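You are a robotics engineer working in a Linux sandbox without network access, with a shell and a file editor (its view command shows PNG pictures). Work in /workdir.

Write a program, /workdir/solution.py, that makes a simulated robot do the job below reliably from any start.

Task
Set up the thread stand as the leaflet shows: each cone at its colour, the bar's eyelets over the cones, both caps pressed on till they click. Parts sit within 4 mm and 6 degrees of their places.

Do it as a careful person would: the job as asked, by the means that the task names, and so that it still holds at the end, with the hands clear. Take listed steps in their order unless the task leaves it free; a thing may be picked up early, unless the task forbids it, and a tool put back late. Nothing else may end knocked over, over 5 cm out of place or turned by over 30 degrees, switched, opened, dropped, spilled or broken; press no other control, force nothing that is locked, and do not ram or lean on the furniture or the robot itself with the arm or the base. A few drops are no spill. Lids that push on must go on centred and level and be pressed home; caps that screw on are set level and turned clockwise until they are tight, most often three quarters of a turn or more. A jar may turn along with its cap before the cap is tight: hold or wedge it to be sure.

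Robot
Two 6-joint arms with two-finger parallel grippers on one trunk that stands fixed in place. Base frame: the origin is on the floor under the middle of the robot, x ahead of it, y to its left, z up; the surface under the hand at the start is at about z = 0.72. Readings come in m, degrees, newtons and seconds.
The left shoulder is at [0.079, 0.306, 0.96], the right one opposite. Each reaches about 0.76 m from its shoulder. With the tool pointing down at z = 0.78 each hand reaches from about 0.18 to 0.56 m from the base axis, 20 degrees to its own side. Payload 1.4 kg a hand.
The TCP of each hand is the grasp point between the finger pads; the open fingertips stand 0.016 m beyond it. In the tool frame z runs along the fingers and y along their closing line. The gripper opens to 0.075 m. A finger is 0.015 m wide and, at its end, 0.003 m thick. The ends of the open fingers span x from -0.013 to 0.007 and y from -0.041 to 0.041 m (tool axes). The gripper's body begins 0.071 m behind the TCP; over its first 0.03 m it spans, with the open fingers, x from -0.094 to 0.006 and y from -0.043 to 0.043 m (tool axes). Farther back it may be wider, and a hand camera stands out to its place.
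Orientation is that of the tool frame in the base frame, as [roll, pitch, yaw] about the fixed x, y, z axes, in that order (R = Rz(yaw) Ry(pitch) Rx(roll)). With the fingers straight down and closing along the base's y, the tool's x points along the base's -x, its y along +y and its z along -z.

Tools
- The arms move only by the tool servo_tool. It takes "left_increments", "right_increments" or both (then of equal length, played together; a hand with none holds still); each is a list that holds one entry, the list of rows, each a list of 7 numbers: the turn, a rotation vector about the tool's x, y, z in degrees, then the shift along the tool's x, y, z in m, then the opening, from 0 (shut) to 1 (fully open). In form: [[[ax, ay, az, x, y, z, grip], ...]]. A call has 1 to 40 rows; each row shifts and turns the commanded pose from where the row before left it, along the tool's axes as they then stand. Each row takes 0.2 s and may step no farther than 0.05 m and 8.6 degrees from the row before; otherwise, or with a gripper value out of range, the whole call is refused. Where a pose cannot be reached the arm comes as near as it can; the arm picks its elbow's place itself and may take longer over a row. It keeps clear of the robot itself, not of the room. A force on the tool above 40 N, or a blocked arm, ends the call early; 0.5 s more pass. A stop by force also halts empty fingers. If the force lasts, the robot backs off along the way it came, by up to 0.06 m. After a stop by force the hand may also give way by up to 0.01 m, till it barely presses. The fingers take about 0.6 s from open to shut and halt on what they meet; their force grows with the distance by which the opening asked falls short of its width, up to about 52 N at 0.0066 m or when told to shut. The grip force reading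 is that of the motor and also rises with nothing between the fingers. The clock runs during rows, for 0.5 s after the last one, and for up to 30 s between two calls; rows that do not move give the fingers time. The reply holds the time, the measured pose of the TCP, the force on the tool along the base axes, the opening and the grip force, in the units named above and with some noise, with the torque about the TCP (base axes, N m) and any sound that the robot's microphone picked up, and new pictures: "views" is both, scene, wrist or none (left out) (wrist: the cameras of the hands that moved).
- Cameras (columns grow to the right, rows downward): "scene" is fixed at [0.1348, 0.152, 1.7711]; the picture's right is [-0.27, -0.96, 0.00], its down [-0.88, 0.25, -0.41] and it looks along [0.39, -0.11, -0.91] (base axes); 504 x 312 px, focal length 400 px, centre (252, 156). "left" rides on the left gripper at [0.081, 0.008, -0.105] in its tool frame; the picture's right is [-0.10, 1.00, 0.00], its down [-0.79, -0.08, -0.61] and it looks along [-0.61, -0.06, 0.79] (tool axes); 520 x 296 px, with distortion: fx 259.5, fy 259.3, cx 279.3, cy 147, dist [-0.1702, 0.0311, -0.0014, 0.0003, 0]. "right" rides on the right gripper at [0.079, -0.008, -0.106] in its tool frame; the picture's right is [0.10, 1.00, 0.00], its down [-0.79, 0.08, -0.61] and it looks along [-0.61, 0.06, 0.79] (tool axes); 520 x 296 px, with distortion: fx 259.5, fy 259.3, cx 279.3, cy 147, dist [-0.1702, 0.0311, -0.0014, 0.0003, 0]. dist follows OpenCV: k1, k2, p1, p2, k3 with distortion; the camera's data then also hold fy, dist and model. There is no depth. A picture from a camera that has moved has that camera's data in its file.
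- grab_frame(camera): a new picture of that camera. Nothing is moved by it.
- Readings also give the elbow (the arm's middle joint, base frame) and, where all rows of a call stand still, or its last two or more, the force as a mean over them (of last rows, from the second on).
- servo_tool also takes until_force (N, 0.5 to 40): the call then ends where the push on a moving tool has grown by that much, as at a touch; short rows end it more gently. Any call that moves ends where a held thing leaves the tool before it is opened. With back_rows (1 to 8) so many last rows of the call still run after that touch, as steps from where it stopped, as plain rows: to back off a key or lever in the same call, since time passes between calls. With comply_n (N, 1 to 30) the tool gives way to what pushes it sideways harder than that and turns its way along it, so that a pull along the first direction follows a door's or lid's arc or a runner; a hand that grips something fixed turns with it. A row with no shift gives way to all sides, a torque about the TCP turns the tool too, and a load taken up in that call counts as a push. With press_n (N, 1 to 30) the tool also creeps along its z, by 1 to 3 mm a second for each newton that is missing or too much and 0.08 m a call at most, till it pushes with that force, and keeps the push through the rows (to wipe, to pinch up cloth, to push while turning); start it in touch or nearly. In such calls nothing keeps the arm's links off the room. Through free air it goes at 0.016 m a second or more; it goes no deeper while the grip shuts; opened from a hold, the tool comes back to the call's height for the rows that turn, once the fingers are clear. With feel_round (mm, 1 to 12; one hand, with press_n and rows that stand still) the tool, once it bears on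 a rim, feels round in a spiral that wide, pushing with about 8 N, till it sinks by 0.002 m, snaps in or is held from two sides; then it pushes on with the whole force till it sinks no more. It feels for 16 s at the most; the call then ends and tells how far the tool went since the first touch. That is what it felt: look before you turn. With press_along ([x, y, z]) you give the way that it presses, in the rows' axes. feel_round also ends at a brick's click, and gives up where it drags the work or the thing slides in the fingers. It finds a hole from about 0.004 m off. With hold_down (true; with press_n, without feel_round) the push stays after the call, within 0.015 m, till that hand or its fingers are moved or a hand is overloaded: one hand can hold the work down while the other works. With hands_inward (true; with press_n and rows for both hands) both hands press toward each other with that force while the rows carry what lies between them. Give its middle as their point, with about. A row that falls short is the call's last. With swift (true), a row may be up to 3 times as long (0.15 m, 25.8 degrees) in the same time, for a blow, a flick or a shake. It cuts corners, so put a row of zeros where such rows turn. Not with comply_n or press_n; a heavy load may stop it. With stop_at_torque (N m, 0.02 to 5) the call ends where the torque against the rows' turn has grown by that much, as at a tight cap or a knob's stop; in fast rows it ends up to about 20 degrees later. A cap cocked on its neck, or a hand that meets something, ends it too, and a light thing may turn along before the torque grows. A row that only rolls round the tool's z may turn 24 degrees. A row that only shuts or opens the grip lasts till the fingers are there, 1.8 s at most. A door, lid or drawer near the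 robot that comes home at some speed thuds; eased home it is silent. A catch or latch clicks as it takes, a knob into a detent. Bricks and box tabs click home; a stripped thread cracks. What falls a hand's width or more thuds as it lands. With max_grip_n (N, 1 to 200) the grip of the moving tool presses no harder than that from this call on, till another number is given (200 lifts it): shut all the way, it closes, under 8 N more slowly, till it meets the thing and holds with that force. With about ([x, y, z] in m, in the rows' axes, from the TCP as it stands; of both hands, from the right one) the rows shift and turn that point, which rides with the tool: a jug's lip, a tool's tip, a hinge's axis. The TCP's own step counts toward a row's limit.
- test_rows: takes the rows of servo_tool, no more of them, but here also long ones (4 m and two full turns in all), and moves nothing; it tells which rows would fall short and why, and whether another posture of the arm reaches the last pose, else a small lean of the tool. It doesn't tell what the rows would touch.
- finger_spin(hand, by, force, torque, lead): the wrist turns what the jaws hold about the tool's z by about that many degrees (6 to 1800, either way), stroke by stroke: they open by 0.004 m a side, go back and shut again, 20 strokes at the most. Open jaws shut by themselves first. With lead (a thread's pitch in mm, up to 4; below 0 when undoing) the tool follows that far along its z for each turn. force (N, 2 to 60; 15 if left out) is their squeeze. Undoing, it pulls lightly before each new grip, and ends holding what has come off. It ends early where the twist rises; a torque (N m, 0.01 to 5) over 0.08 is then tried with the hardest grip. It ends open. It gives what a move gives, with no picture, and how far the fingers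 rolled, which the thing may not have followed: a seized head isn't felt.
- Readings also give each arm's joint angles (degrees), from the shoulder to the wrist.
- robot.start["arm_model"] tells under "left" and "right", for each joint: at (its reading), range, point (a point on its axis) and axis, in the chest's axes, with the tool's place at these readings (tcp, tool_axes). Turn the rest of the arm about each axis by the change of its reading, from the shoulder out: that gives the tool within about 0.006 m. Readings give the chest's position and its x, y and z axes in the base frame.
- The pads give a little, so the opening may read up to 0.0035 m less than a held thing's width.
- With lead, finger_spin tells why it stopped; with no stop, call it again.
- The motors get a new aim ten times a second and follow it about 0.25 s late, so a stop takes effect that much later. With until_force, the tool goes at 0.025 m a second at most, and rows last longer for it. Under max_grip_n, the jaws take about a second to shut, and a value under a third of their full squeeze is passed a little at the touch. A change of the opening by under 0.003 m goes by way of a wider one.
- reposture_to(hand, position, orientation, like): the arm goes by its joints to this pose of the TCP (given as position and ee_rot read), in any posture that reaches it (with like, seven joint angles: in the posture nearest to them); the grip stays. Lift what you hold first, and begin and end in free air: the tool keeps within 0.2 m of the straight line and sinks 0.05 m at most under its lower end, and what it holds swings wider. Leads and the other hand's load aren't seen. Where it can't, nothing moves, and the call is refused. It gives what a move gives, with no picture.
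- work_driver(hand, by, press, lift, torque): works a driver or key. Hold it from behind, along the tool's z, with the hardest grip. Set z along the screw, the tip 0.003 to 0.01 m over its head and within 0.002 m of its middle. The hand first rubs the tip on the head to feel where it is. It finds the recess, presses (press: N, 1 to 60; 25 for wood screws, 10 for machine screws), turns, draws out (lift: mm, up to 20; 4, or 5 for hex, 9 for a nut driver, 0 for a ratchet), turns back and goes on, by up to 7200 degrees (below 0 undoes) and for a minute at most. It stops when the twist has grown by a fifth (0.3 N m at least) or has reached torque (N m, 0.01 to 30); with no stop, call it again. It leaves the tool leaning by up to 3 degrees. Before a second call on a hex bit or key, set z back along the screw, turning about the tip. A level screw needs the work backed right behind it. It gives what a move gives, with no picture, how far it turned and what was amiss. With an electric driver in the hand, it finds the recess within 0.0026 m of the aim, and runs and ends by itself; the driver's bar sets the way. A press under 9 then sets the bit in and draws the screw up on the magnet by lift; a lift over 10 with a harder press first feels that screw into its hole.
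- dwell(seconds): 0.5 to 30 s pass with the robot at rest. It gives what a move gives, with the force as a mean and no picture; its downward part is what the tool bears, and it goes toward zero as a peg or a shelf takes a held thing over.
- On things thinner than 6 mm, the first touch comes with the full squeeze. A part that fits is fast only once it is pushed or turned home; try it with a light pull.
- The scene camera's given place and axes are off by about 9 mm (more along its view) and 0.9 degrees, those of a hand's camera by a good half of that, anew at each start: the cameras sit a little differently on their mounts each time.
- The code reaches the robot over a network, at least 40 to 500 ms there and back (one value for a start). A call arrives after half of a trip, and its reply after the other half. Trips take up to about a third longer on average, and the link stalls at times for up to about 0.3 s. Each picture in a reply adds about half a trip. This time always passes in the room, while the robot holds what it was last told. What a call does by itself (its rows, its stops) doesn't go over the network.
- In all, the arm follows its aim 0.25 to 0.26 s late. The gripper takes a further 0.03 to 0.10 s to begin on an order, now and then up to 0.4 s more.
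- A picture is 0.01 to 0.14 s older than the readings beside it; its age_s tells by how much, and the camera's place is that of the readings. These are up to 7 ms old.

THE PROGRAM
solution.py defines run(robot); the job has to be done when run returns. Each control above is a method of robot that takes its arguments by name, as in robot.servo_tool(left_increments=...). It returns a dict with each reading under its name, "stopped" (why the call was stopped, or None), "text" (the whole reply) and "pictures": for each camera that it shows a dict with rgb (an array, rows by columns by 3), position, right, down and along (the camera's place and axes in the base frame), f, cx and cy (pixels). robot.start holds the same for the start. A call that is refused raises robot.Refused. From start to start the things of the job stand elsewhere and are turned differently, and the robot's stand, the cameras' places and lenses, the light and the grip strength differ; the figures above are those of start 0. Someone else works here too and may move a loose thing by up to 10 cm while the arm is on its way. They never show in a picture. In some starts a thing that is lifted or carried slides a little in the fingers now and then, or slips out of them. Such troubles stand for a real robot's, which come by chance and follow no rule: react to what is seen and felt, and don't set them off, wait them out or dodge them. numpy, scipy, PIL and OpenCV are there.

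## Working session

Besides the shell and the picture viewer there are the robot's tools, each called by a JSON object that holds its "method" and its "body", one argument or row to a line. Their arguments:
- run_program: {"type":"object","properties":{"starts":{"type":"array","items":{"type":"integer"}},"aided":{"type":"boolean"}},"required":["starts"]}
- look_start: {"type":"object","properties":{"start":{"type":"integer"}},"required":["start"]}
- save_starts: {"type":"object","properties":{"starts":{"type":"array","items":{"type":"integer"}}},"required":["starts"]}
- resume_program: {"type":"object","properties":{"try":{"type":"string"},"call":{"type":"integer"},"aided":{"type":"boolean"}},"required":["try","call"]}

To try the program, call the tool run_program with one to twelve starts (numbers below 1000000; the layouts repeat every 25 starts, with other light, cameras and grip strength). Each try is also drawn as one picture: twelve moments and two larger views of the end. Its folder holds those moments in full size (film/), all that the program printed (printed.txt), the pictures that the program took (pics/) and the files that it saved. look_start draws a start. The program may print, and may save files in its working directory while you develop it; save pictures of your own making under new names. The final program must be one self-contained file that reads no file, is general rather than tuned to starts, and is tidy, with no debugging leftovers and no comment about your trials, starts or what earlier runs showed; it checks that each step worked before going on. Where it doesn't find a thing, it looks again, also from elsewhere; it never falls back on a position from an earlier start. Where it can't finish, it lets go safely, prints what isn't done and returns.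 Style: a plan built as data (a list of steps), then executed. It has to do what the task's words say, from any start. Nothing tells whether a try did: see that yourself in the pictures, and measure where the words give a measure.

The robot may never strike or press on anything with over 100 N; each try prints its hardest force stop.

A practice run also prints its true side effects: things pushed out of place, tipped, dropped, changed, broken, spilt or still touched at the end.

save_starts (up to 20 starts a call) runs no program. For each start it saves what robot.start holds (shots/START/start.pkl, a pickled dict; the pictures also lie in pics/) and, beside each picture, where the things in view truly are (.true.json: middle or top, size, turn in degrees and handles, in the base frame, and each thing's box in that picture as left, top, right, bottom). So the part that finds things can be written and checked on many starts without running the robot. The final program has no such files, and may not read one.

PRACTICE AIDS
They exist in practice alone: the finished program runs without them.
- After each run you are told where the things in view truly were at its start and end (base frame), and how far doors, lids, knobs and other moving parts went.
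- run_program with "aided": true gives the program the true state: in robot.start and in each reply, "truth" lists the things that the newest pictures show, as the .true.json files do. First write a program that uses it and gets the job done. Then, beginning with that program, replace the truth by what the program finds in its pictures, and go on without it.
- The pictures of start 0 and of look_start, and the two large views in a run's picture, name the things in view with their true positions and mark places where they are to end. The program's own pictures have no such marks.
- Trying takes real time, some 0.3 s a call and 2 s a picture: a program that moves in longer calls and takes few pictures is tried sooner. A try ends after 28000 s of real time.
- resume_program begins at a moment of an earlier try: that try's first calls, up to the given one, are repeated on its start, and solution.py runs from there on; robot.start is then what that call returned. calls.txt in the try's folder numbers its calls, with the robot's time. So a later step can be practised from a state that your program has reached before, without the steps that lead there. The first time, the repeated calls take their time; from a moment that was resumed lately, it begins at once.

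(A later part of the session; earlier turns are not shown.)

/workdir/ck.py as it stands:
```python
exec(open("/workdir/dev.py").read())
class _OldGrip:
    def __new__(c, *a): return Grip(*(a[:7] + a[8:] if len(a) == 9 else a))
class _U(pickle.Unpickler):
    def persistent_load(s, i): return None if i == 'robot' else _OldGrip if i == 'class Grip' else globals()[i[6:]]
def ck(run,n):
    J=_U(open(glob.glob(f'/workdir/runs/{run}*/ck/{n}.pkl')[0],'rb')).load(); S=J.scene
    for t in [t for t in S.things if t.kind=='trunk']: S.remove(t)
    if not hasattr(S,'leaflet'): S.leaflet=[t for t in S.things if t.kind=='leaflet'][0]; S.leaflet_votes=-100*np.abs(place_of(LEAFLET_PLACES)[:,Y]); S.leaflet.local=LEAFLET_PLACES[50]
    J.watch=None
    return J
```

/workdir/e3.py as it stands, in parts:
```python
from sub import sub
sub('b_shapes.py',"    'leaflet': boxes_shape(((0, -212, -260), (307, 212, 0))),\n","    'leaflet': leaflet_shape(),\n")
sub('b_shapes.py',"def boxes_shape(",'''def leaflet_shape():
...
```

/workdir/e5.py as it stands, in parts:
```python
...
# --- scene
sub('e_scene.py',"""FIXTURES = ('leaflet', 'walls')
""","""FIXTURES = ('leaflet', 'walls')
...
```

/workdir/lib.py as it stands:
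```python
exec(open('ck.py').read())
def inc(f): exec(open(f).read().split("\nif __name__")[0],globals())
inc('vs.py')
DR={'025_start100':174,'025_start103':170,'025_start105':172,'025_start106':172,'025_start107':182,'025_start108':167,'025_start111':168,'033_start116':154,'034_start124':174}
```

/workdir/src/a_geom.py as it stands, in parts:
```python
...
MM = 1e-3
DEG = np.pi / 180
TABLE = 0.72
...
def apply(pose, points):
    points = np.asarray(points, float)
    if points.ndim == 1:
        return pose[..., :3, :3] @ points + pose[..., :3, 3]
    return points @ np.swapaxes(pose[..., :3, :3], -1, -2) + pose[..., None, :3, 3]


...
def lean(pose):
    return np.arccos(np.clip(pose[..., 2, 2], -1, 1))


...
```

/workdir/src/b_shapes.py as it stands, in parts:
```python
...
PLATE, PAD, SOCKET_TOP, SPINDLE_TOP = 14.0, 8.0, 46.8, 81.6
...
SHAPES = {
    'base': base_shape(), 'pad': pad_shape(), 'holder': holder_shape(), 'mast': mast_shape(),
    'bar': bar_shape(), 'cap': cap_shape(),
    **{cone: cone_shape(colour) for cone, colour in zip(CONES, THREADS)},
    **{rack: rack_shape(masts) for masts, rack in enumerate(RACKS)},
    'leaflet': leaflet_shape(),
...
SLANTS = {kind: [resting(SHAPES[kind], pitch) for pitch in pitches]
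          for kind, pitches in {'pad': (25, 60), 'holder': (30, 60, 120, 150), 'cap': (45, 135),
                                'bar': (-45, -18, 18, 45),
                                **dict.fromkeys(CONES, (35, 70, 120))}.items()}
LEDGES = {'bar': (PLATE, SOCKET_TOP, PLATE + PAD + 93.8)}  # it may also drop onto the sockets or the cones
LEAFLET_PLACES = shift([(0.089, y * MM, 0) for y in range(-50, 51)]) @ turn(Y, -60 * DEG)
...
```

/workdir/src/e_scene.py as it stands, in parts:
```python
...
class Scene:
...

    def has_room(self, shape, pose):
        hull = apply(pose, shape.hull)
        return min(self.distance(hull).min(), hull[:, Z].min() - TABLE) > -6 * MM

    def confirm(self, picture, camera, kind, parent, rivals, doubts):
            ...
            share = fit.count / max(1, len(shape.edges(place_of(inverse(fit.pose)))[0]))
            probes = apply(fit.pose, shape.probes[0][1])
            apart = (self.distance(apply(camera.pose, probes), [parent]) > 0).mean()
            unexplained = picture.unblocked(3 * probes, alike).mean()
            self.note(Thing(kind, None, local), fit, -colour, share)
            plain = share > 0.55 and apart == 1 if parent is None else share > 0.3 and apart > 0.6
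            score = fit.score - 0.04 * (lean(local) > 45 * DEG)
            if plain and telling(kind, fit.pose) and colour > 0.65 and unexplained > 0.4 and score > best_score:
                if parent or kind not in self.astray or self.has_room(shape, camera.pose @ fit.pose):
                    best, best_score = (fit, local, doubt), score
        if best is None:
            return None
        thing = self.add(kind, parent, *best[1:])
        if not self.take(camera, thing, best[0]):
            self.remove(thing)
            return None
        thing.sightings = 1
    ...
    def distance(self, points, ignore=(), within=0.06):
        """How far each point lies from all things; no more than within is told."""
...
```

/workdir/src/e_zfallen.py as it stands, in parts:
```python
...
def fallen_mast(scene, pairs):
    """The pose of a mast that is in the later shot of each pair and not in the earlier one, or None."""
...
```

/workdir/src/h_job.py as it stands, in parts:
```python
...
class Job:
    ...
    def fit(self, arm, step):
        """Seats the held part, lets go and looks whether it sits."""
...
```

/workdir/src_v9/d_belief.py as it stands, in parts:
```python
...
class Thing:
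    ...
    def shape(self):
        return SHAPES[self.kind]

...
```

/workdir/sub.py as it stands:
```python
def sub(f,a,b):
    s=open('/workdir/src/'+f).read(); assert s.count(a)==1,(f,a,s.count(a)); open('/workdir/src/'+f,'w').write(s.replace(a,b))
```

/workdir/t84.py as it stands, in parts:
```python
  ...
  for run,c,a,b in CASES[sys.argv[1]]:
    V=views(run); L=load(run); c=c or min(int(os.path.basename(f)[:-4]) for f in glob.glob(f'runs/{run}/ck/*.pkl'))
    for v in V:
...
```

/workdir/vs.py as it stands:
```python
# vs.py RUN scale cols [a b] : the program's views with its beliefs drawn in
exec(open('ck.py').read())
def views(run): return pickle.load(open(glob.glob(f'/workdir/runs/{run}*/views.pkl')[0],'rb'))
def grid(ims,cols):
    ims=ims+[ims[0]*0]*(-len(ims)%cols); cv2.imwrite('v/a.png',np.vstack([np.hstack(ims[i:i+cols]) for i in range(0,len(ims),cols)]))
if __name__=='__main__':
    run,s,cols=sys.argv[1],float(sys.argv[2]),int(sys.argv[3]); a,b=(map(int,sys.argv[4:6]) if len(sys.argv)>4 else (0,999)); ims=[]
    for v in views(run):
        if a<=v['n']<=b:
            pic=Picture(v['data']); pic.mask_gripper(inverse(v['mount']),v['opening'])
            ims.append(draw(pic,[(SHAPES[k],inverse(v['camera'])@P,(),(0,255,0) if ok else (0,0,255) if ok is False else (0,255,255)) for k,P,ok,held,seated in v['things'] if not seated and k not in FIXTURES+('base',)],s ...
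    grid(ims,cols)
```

```bash
cd /workdir; python - <<'EOF'
from sub import sub
sub('e_scene.py','''    def has_room(self, shape, pose):
        hull = apply(pose, shape.hull)
        return min(self.distance(hull).min(), hull[:, Z].min() - TABLE) > -6 * MM
''','''    def can_lie(self, kind, pose):
        """Whether a thing at this pose is inside nothing; the bar also has to be level or propped."""
        hull = apply(pose, SHAPES[kind].hull)
        gap = self.distance(hull).min()
        steady = kind != 'bar' or lean(pose) < 9 * DEG or gap < 4 * MM
        return steady and min(gap, hull[:, Z].min() - TABLE) > -6 * MM
''')
sub('e_scene.py','self.has_room(shape, camera.pose @ fit.pose)','self.can_lie(kind, camera.pose @ fit.pose)')
sub('b_shapes.py','''{'pad': (25, 60), 'holder': (30, 60, 120, 150), 'cap': (45, 135),
                                'bar': (-45, -18, 18, 45),
''','''{'pad': (25, 60), 'holder': (30, 60, 120, 150), 'cap': (45, 135), 'bar': (-16, 16),
''')
sub('b_shapes.py',"""LEDGES = {'bar': (PLATE, SOCKET_TOP, PLATE + PAD + 93.8)}  # it may also drop onto the sockets or the cones""","""LEDGES = {'bar': (PLATE, PLATE + PAD + 93.8)}  # it may also drop onto the cones""")
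EOF
python - <<'EOF'
s=open('/workdir/t84.py').read()
s=s.replace("'b':[","'c':[('036_start162',211,211,222),('036_start162',257,257,270),('035_start156',None,237,250),('036_start164',None,244,247),('036_start165',228,228,236),('036_start168',211,211,217),('036_start168',228,228,234)],'d':[('036_start%d'%i,None,10,12) for i in range(162,174)]+[('035_start%d'%i,None,10,12) for i in (150,151,153,155,156,157,160,161)],'b':[")
s=s.replace("c=c or min(","c=min(")
open('/workdir/t84.py','w').write(s)
EOF
(python t84.py c > o_a.txt 2>&1 &) ; timeout 570 python t84.py d > o_b.txt 2>&1; cat o_a.txt o_b.txt
```

```text
162 213 10s [0.42 0.02 0.73] 
162 214 6s [0.42 0.02 0.73] 
162 215 4s [0.42 0.02 0.73] 
162 217 1s [0.42 0.02 0.73] 
162 218 3s [0.42 0.02 0.73] 
162 220 6s [0.42 0.02 0.73] 
162 222 3s [0.42 0.02 0.73] [0.4  0.02 0.73] lean 0 off 15 facing 0.85 score 0.81 n 210 gaps -0 -0
162 259 11s [0.49 0.05 0.84] 
162 260 5s [0.49 0.05 0.84] [0.48 0.05 0.84] lean 0 off 12 facing 0.63 score 0.79 n 182 gaps 0 1
162 261 5s [0.49 0.05 0.84] [0.48 0.05 0.84] lean 0 off 12 facing 0.60 score 0.79 n 139 gaps 0 1
162 262 5s [0.49 0.05 0.84] [0.48 0.05 0.84] lean 0 off 13 facing 0.63 score 0.79 n 196 gaps 0 1
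162 264 9s [0.49 0.05 0.84] 
162 265 10s [0.49 0.05 0.84] 
162 266 8s [0.49 0.05 0.84] 
162 267 5s [0.49 0.05 0.84] [0.48 0.05 0.84] lean 0 off 13 facing 0.72 score 0.84 n 219 gaps 0 1
162 268 9s [0.49 0.05 0.84] 
162 270 8s [0.49 0.05 0.84] 
156 238 11s [ 0.44 -0.03  0.73] 
156 239 3s [ 0.44 -0.03  0.73] [ 0.43 -0.03  0.73] lean 16 off 5 facing 0.98 score 0.86 n 202 gaps 0 0
156 240 6s [ 0.44 -0.03  0.73] 
156 241 4s [ 0.44 -0.03  0.73] 
156 242 4s [ 0.44 -0.03  0.73] 
156 243 3s [ 0.44 -0.03  0.73] [ 0.44 -0.03  0.73] lean 16 off 5 facing 0.98 score 0.85 n 202 gaps 0 0
156 244 7s [ 0.44 -0.03  0.73] 
156 245 3s [ 0.44 -0.03  0.73] 
156 246 3s [ 0.44 -0.03  0.73] [ 0.43 -0.03  0.73] lean 16 off 6 facing 0.93 score 0.84 n 198 gaps 0 0
156 247 8s [ 0.44 -0.03  0.73] 
156 248 4s [ 0.44 -0.03  0.73] 
156 249 4s [ 0.44 -0.03  0.73] [ 0.43 -0.03  0.73] lean 16 off 6 facing 0.98 score 0.85 n 224 gaps 0 -0
156 250 8s [ 0.44 -0.03  0.73] 
164 245 5s [0.4  0.05 0.73] 
164 246 4s [0.4  0.05 0.73] [0.39 0.04 0.73] lean 0 off 15 facing 0.86 score 0.84 n 187 gaps -0 -0
164 247 3s [0.4  0.05 0.73] [0.39 0.04 0.73] lean 0 off 14 facing 0.85 score 0.82 n 166 gaps -0 -0
165 228 10s [0.46 0.22 0.73] 
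165 229 5s [0.46 0.22 0.73] 
165 230 11s [0.46 0.22 0.73] 
165 232 5s [0.46 0.22 0.73] 
165 234 10s [0.46 0.22 0.73] 
165 235 6s [0.46 0.22 0.73] [0.45 0.22 0.73] lean 8 off 3 facing 0.46 score 0.85 n 218 gaps -0 -1
162 10 3s [0.39 0.01 0.73] [0.37 0.   0.73] lean 0 off 17 facing 0.75 score 0.80 n 238 gaps -0 -0
162 11 5s [0.39 0.01 0.73] [0.37 0.   0.73] lean 0 off 18 facing 0.88 score 0.73 n 240 gaps -0 -0
162 12 8s [0.39 0.01 0.73] 
163 10 3s [0.44 0.03 0.73] [0.43 0.03 0.73] lean 0 off 11 facing 0.70 score 0.82 n 237 gaps -0 -0
163 11 5s [0.44 0.03 0.73] [0.42 0.02 0.73] lean 0 off 14 facing 0.87 score 0.75 n 218 gaps -0 -0
163 12 12s [0.44 0.03 0.73] 
164 10 4s [0.4  0.05 0.73] [0.39 0.04 0.73] lean 0 off 12 facing 0.70 score 0.76 n 207 gaps -0 -0
164 11 7s [0.4  0.05 0.73] [0.39 0.04 0.73] lean 0 off 13 facing 0.91 score 0.76 n 231 gaps -0 -0
164 12 10s [0.4  0.05 0.73] 
165 10 4s [0.39 0.02 0.73] [0.38 0.02 0.73] lean 0 off 10 facing 0.72 score 0.81 n 227 gaps -0 -0
165 11 6s [0.39 0.02 0.73] [0.38 0.02 0.73] lean 0 off 12 facing 0.89 score 0.83 n 240 gaps -0 -0
165 12 9s [0.39 0.02 0.73] 
166 10 4s [0.38 0.04 0.73] [0.37 0.03 0.73] lean 0 off 7 facing 0.71 score 0.77 n 202 gaps -0 -0
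166 11 6s [0.38 0.04 0.73] [0.37 0.03 0.73] lean 0 off 10 facing 0.91 score 0.84 n 237 gaps -0 -0
166 12 9s [0.38 0.04 0.73] 
167 10 3s [0.4  0.04 0.73] [0.4  0.04 0.73] lean 0 off 5 facing 0.71 score 0.78 n 239 gaps 0 0
167 11 6s [0.4  0.04 0.73] [0.4  0.03 0.73] lean 0 off 7 facing 0.90 score 0.81 n 239 gaps -0 -0
167 12 10s [0.4  0.04 0.73] 
168 10 3s [0.39 0.04 0.73] [0.39 0.04 0.73] lean 0 off 6 facing 0.69 score 0.76 n 222 gaps 0 -0
168 11 6s [0.39 0.04 0.73] [0.39 0.04 0.73] lean 0 off 5 facing 0.90 score 0.75 n 235 gaps -0 -0
168 12 10s [0.39 0.04 0.73] 
169 10 3s [0.43 0.01 0.73] [0.42 0.01 0.73] lean 0 off 14 facing 0.70 score 0.83 n 240 gaps -0 -0
169 11 8s [0.43 0.01 0.73] 
169 12 3s [0.43 0.01 0.73] 
170 10 4s [0.4  0.03 0.73] [0.39 0.03 0.73] lean 0 off 10 facing 0.71 score 0.85 n 221 gaps -0 -0
170 11 6s [0.4  0.03 0.73] [0.39 0.02 0.73] lean 0 off 9 facing 0.88 score 0.76 n 240 gaps -0 -0
170 12 8s [0.4  0.03 0.73] 
171 10 3s [0.38 0.03 0.73] [0.37 0.02 0.73] lean 0 off 9 facing 0.72 score 0.80 n 204 gaps -0 -0
171 11 6s [0.38 0.03 0.73] [0.37 0.02 0.73] lean 0 off 10 facing 0.90 score 0.77 n 234 gaps -0 -0
171 12 9s [0.38 0.03 0.73] 
172 10 5s [0.34 0.02 0.73] [0.34 0.01 0.73] lean 0 off 8 facing 0.74 score 0.77 n 203 gaps 0 0
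172 11 5s [0.34 0.02 0.73] [0.34 0.01 0.73] lean 0 off 10 facing 0.90 score 0.83 n 237 gaps 0 0
172 12 5s [0.34 0.02 0.73] 
173 10 5s [0.34 0.01 0.73] [ 0.35 -0.    0.73] lean 0 off 15 facing 0.76 score 0.82 n 227 gaps 0 0
173 11 6s [0.34 0.01 0.73] [ 0.35 -0.    0.73] lean 0 off 13 facing 0.89 score 0.78 n 238 gaps -0 -0
173 12 7s [0.34 0.01 0.73] 
150 10 5s [0.39 0.1  0.73] [0.38 0.1  0.73] lean 0 off 13 facing 0.65 score 0.84 n 158 gaps -0 -0
150 11 6s [0.39 0.1  0.73] [0.37 0.1  0.73] lean 0 off 18 facing 0.95 score 0.75 n 229 gaps -0 -0
150 12 11s [0.39 0.1  0.73] 
Traceback (most recent call last):
  File "/workdir/t84.py", line 26, in <module>
    V=views(run); L=load(run); c=min(int(os.path.basename(f)[:-4]) for f in glob.glob(f'runs/{run}/ck/*.pkl'))
  File "<string>", line 3, in views
IndexError: list index out of range
```

```bash
cd /workdir; python build.py final; wc -l solution.py; head -40 solution.py; grep -n "say\|checkpoint\|note\|UNITS\|open(" solution.py; diff final_v9.py solution.py | grep -c '^[<>]'; python -c "import solution"; rm -rf src_v10; cp -r src src_v10; cp solution.py final_v10.py
```

```text
used once: []
long: []
2441 solution.py
"""Sets up the thread stand with two arms, by eye and by touch.

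One Kalman filter holds the places of all things and the errors of both arms; it is fed by
fitting the outlines of the things to the hand cameras' pictures. The plan is a list of steps,
each of which brings one part to its seat and looks whether it sits there.
"""
import contextlib
import functools
import itertools
from collections import Counter, namedtuple

import cv2
import numpy as np
from scipy.spatial.transform import Rotation

MM = 1e-3
DEG = np.pi / 180
TABLE = 0.72
X, Y, Z = 0, 1, 2
UP = np.array([0.0, 0.0, 1.0])
norm = np.linalg.norm


# ---------------------------------------------------------------- poses (4 x 4, also in stacks)

def shift(p):
    p = np.asarray(p, float)
    pose = np.tile(np.eye(4), p.shape[:-1] + (1, 1))
    pose[..., :3, 3] = p
    return pose


def turn(axis, angle):
    angle = np.asarray(angle, float)
    pose = np.tile(np.eye(4), angle.shape + (1, 1))
    i, j = (axis + 1) % 3, (axis + 2) % 3
    pose[..., i, i] = pose[..., j, j] = np.cos(angle)
    pose[..., j, i] = np.sin(angle)
    pose[..., i, j] = -np.sin(angle)
    return pose
220
```

```bash
cd /workdir; diff final_v9.py solution.py | grep -v "^[0-9]" | cut -c1-150 | head -220
```

```text
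> def unit(vector):
>     return vector / (norm(vector, axis=-1, keepdims=True) + 1e-12)
> 
> 
> END_FOR_END = shift(MAST_TOP * MM * UP) @ turn(X, np.pi)
<           for kind, pitches in {'pad': (25, 60), 'holder': (30, 60, 120, 150), 'cap': (45, 135),
---
>           for kind, pitches in {'pad': (25, 60), 'holder': (30, 60, 120, 150), 'cap': (45, 135), 'bar': (-16, 16),
> LEDGES = {'bar': (PLATE, PLATE + PAD + 93.8)}  # it may also drop onto the cones
> def direction_of(normals):
>     """The nearest of the eight directions that edges are sorted by."""
>     return np.round(bearing(normals) / (np.pi / 8)).astype(int) % 8
> 
> 
>     def mask(self, points):
>         cv2.fillConvexPoly(self.masked, cv2.convexHull(self.pixels(points).round().astype(np.int32)), 1)
> 
<         return points[ok], pixels[ok], along[:, ::-1] * (-1, 1) / (norm(along, axis=1, keepdims=True) + 1e-12)
---
>         return points[ok], pixels[ok], unit(along[:, ::-1] * (-1, 1))
>     def straight_edges(self):
>         """For each long straight edge, the rays through its two ends."""
>         ends = cv2.createLineSegmentDetector().detect(self.rgb.mean(2).astype(np.uint8))[0].reshape(-1, 2, 2)
>         flat = cv2.undistortPoints((ends.reshape(-1, 1, 2) - self.centre) / self.focal, np.eye(3), self.lens)
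>         rays = unit(np.insert(flat.reshape(-1, 2, 2), Z, 1, 2))
>         return rays[(norm(ends[:, 0] - ends[:, 1], axis=1) > 18) & self.cells(ends.mean(1))[2]]
> 
<         direction = np.round(bearing(normals[::every]) / (np.pi / 8)).astype(int) % 8
---
>         direction = direction_of(normals[::every])
> def telling(kind, poses):
>     """Which poses in the camera's frame show enough of this kind: seen edge-on, the bar is like any white line."""
>     return (kind != 'bar') | (np.abs((poses[..., :3, Z] * unit(place_of(poses))).sum(-1)) > 0.36)
> 
> 
<     def in_sight(self, arm, eye, points):
<         """Which of the points the arm's camera would see from there."""
---
>     def in_sight(self, arm, eye, points, owner):
>         """Which of the points, which may lie in a thing that owns them, the arm's camera would see from there."""
<         blockers = [(shape, back @ pose, 0) for shape, pose, _ in self.blockers(arm.camera)]
---
>         blockers = [(shape, back @ pose, 0) for shape, pose, _ in self.blockers(arm.camera, without=owner)]
>     def orient(self, picture, camera, mast):
>         """Turns a lying mast end for end if the picture shows its pin at the other end."""
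>         pose, doubt = inverse(camera.pose) @ mast.pose, spread(np.array([1.5, 1.5, 12]), np.array([1, 1, 0]))
>         blockers = self.blockers(camera, mast.shape, pose, mast)
>         kept, turned = (picture.search(mast.shape, way, doubt, blockers) for way in (pose, pose @ END_FOR_END))
>         if merit(turned) > merit(kept) + 3:
>             self.belief.reset(mast, None, camera.pose @ turned.pose, doubt)
> 
>         if focus in self.loose('mast') and lies(focus.pose):
>             self.orient(picture, camera, focus)
<     def plate_spots(self, step):
<         """Places on the stand's plate, and just beyond its rim, where nothing stands."""
---
>     def plate_spots(self, step, level):
>         """Places at this level over the stand's plate, and just beyond its rim, where nothing stands."""
<         spots = apply(self.base.pose, np.mgrid[low[0]:high[0]:step, low[1]:high[1]:step, PLATE * MM:1].reshape(3, -1).T)
---
>         spots = apply(self.base.pose, np.mgrid[low[0]:high[0]:step, low[1]:high[1]:step, level * MM:1].reshape(3, -1).T)
<     def on_plate(self, thing):
<         place = apply(inverse(self.base.pose), thing.middle)[:2]
<         return ((PLATE_AREA[0] < place) & (place < PLATE_AREA[1])).all()
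---
>     def dropped_on_plate(self, thing):
>         places = apply(inverse(self.base.pose) @ thing.pose, thing.shape.hull)[:, :2]
>         return thing.kind in self.astray and ((PLATE_AREA[0] < places) & (places < PLATE_AREA[1])).all(1).any()
<             poses = poses[(colour > 0.65) & (share > 0.5)]
---
>             poses = poses[(colour > 0.65) & (share > 0.5) & telling(kind, back @ poses)]
<         astray = kind in self.astray and kind != 'rack'
<         if astray or kind != 'mast':
<             found += self.comb(picture, camera, kind, astray)
---
>         if kind != 'mast':
>             found += self.comb(picture, camera, kind, kind in self.astray and kind != 'rack')
<         spots = np.r_[spots, self.plate_spots(5 * MM)] if astray else spots
---
>         for level in LEDGES.get(kind, (PLATE,)) if astray else ():
>             spots = np.r_[spots, self.plate_spots(5 * MM, level)]
<     def has_room(self, shape, pose):
<         hull = apply(pose, shape.hull)
<         return min(self.distance(hull).min(), hull[:, Z].min() - TABLE) > -6 * MM
---
>     def can_lie(self, kind, pose):
>         """Whether a thing at this pose is inside nothing; the bar also has to be level or propped."""
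>         hull = apply(pose, SHAPES[kind].hull)
>         gap = self.distance(hull).min()
>         steady = kind != 'bar' or lean(pose) < 9 * DEG or gap < 4 * MM
>         return steady and min(gap, hull[:, Z].min() - TABLE) > -6 * MM
<             if plain and colour > 0.65 and unexplained > 0.4 and score > best_score:
<                 if parent or kind not in self.astray or self.has_room(shape, camera.pose @ fit.pose):
---
>             if plain and telling(kind, fit.pose) and colour > 0.65 and unexplained > 0.4 and score > best_score:
>                 if parent or kind not in self.astray or self.can_lie(kind, camera.pose @ fit.pose):
> 
> # ---------------------------------------------------------------- finding a fallen mast
> 
> # Bare steel has no colour of its own, and many edges in the room look like a mast's. So a fallen mast is sought
> # among the edges that an earlier picture from the same place doesn't have.
> Shot = namedtuple('Shot', 'arm tool camera picture')
> STATIONS = np.r_[np.linspace(6, 158, 12), 169, 175, 181]  # along the mast, in mm
> 
> 
> def shot_of(scene, arm, data):
>     """The arm's newest picture, with the cones and the known masts masked."""
>     picture = Picture(data)
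>     for thing in scene.things:
>         if thing.kind in (*CONES, 'mast'):
>             picture.mask(apply(inverse(arm.camera.pose) @ thing.pose, thing.shape.skin))
>     picture.mask_gripper(inverse(arm.camera.local), arm.opening)
>     return Shot(arm, arm.pose, arm.camera.pose, picture)
> 
> 
> def flank_edges(shot, poses, blur):
>     """For each station of masts at these poses: how strong the weaker of its two edges is, and if both are in sight."""
>     poses, picture = inverse(shot.camera) @ poses, shot.picture
>     axis = apply(poses, np.outer(STATIONS, UP) * MM)
>     aside = unit(np.cross(poses[:, None, :3, Z], axis)) * np.interp(STATIONS, *MAST.T[::-1])[:, None] * MM
>     pixels = picture.pixels(np.array([axis + aside, axis - aside]))
>     rows, columns, ok = picture.cells(pixels)
>     return picture.edge_map(blur)[direction_of(pixels[0] - pixels[1]), rows, columns].min(0), ok.all(0)
> 
> 
> def novelty(earlier, later, poses):
>     """How much of a mast has appeared at each of the poses."""
>     (before, known), (now, shown) = flank_edges(earlier, poses, 5), flank_edges(later, poses, 3)
>     sights = unit(apply(poses, SHAPES['mast'].middle) - place_of(later.camera))
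>     broadside = norm(np.cross(sights, poses[:, :3, Z]), axis=1)
>     return broadside * ((np.maximum(now - before, 0) * known - 0.3 * np.maximum(0.5 - now, 0)) * shown).sum(1)
> 
> 
> def masts_along(eye, rays, dice):
>     """Poses of masts that run along the edge between two rays, with their lower end on the table or the stand."""
>     ray, across = unit(rays.sum(0)), unit(np.cross(*rays))
>     slope, along, aside, level = dice.uniform((-1.3, 0.01, -0.007, 0), (1.3, 0.165, 0.007, 1), (1000, 4)).T[..., None]
>     axis = np.cos(slope) * unit(rays[1] - rays[0]) + np.sin(slope) * ray
>     height = TABLE + SOCKET_TOP * MM * level ** 2 + along * axis[:, Z:] - MAST_TOP * MM * np.minimum(axis[:, Z:], 0)
>     poses = shift(eye + (height - eye[Z]) / ray[Z] * ray + aside * across - along * axis)
>     poses[:, :3, :3] = np.stack(np.broadcast_arrays(across, np.cross(axis, across), axis), 2)
>     return poses
> 
> 
> def can_rest(scene, poses):
>     """Which of the poses of a mast are over the table, inside nothing, and upright or propped on both halves."""
>     axes = apply(poses, np.outer(STATIONS[::2], UP) * MM)
>     middles = apply(inverse(scene.base.pose), axes.mean(1))[:, :2]
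>     gaps = np.minimum(scene.distance(axes, within=0.02), axes[..., Z] - TABLE)
>     lower, upper = gaps[:, :4].min(1), gaps[:, 4:].min(1)
>     propped = (lower < 0.016) & np.where(lean(poses) < 5 * DEG, True, upper < 0.016) & (lean(poses) < 115 * DEG)
>     return propped & (gaps.min(1) > MM) & ((TABLE_TOP[0] < middles) & (middles < TABLE_TOP[1])).all(1)
> 
> 
> def fallen_mast(scene, pairs):
>     """The pose of a mast that is in the later shot of each pair and not in the earlier one, or None."""
>     dice, poses, middle = np.random.default_rng(3), [], shift(SHAPES['mast'].middle)
>     for earlier, later in pairs:
>         edges = later.picture.straight_edges() @ later.camera[:3, :3].T
>         edges = edges[edges[..., Z].mean(1) < -0.2]
>         for rays in (*edges, *edges[:, ::-1]):
>             guesses = masts_along(place_of(later.camera), rays, dice)
>             scores = novelty(earlier, later, guesses)
>             poses += list(guesses[scores > max(0.5, np.percentile(scores, 85))])
>     poses = np.reshape(poses, (-1, 4, 4))
>     for size in (3, 3, 2, 1, 0.5, 0):
>         poses = poses[can_rest(scene, poses)]
>         if not len(poses):
>             return None
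>         scores = sum(novelty(*pair, poses) for pair in pairs)
>         steps = dice.multivariate_normal(np.zeros(6), spread(np.array([1, 1, 4]), np.array([1, 1, 0])), 40) * size
>         best, poses = poses[scores.argmax()], poses[np.argsort(-scores)[:100], None] @ middle
>         poses = (poses @ from_twist(np.r_[np.zeros((1, 6)), steps]) @ inverse(middle)).reshape(-1, 4, 4)
>     return best if scores.max() > 4 else None
> 
<         'mast': [((0, 0, z), 13.5) for z in (50, 80, 110)],
---
>         'mast': [((0, 0, z), 13.5) for z in (10, 30, 55, 85, 115, 160)],
<     way = UP - tool[..., :3, 2]
<     return shift(distance * way / (norm(way, axis=-1, keepdims=True) + 1e-9)) @ tool
---
>     return shift(distance * unit(UP - tool[..., :3, 2])) @ tool
< def viewpoint(scene, arm, points, worth):
---
> def viewpoint(scene, arm, points, worth, owner=None):
<             value = values[i] * scene.in_sight(arm, eyes[i], points).mean()
---
>             value = values[i] * scene.in_sight(arm, eyes[i], points, owner).mean()
> # Places in the stand's frame that are looked at before a mast is carried, and from how many degrees aside.
> LOOKOUTS = [(0.03, 0.27, 0), (-0.05, 0.2, 30), (0.03, 0.12, -50), (0.02, 0.04, 0), (0.02, -0.08, 40), (-0.03, -0.1, 0)]
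<         self.sought = set()
---
>         self.sought, self.shots = set(), []
<     def look_at(self, points, side, distance, **interests):
---
>     def look_at(self, points, side, distance, focus=None):
<                                  * (1.5 + np.cos(azimuth - facing)) / (abs(away - distance) + 0.25))
---
>                                  * (1.5 + np.cos(azimuth - facing)) / (abs(away - distance) + 0.25), focus)
<                     return self.mover.look(arm, **interests)
<         return {}
---
>                     return arm, self.mover.look(arm, focus=focus, shifts=MISFITS).get(focus)
>         return None, None
> 
>     def shot(self, arm):
>         return shot_of(self.scene, arm, self.mover.reply['pictures'][arm.side])
> 
>     def keep_shots(self):
>         """Takes the pictures against which a mast that drops is found again."""
>         for x, y, side in LOOKOUTS:
>             arm, _ = self.look_at(circle(apply(self.scene.base.pose, (x, y, 0.03)), 0.05), side, 0.4)
>             if arm:
>                 self.shots.append(self.shot(arm))
>         if kind == 'mast':
>             self.retrace()
>     def retrace(self):
>         """Takes the kept pictures anew; where a mast has appeared in them, looks at it from close by."""
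>         scene, pairs = self.scene, []
>         for shot in self.shots:
```

```bash
cd /workdir; grep -l "seek rack" runs/*/out.txt; echo ---; for f in runs/*/printed.txt; do grep -q "DROP" $f || grep -H "not where it was" $f; done | sed 's/.*(\(.*\)).*the \(.*\) is not.*/\2/' | sort | uniq -c; python - <<'EOF'
exec(open('/workdir/lib.py').read())
J=ck('036_start162',211); print(fallen_mast(J.scene,[]))
EOF
```

```text
---
      4 bar
      1 holder
      1 mast
      4 padTraceback (most recent call last):
  File "<stdin>", line 2, in <module>
  File "<string>", line 7, in ck
IndexError: list index out of range
```

```bash
cd /workdir; python - <<'EOF'
exec(open('/workdir/lib.py').read())
J=ck('036_start168',211); print(fallen_mast(J.scene,[]))
EOF
grep -h -i "moved\|someone" runs/0[23]*/calls.txt | head -3; for f in runs/0[123]*/printed.txt; do grep -q "DROP" $f || grep -H "not where it was" $f; done; grep -h "seek " runs/0[23]*/out.txt | awk '{print $3,$4}' | sed 's/ \[.*//' | sort | uniq -c
```

```text
None
runs/029_start81/printed.txt:Trying again (pad): the pad is not where it was.
runs/029_start82/printed.txt:Trying again (holder): the bar is not where it was.
runs/029_start83/printed.txt:Trying again (pad): the pad is not where it was.
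runs/029_start84/printed.txt:Trying again (bar): the bar is not where it was.
runs/029_start84/printed.txt:Trying again (bar): the bar is not where it was.
runs/029_start84/printed.txt:Trying again (bar): the bar is not where it was.
runs/032_start89/printed.txt:Trying again (mast): the mast is not where it was.
runs/032_start93/printed.txt:Trying again (pad): the pad is not where it was.
runs/032_start94/printed.txt:Trying again (holder): the holder is not where it was.
runs/032_start95/printed.txt:Trying again (pad): the pad is not where it was.
     13 bar
      2 bar None
      4 blue cone
      5 brown cone
      6 cap
      7 holder
     99 mast
      5 mast None
      5 pad
      3 red cone
      3 white cone
```

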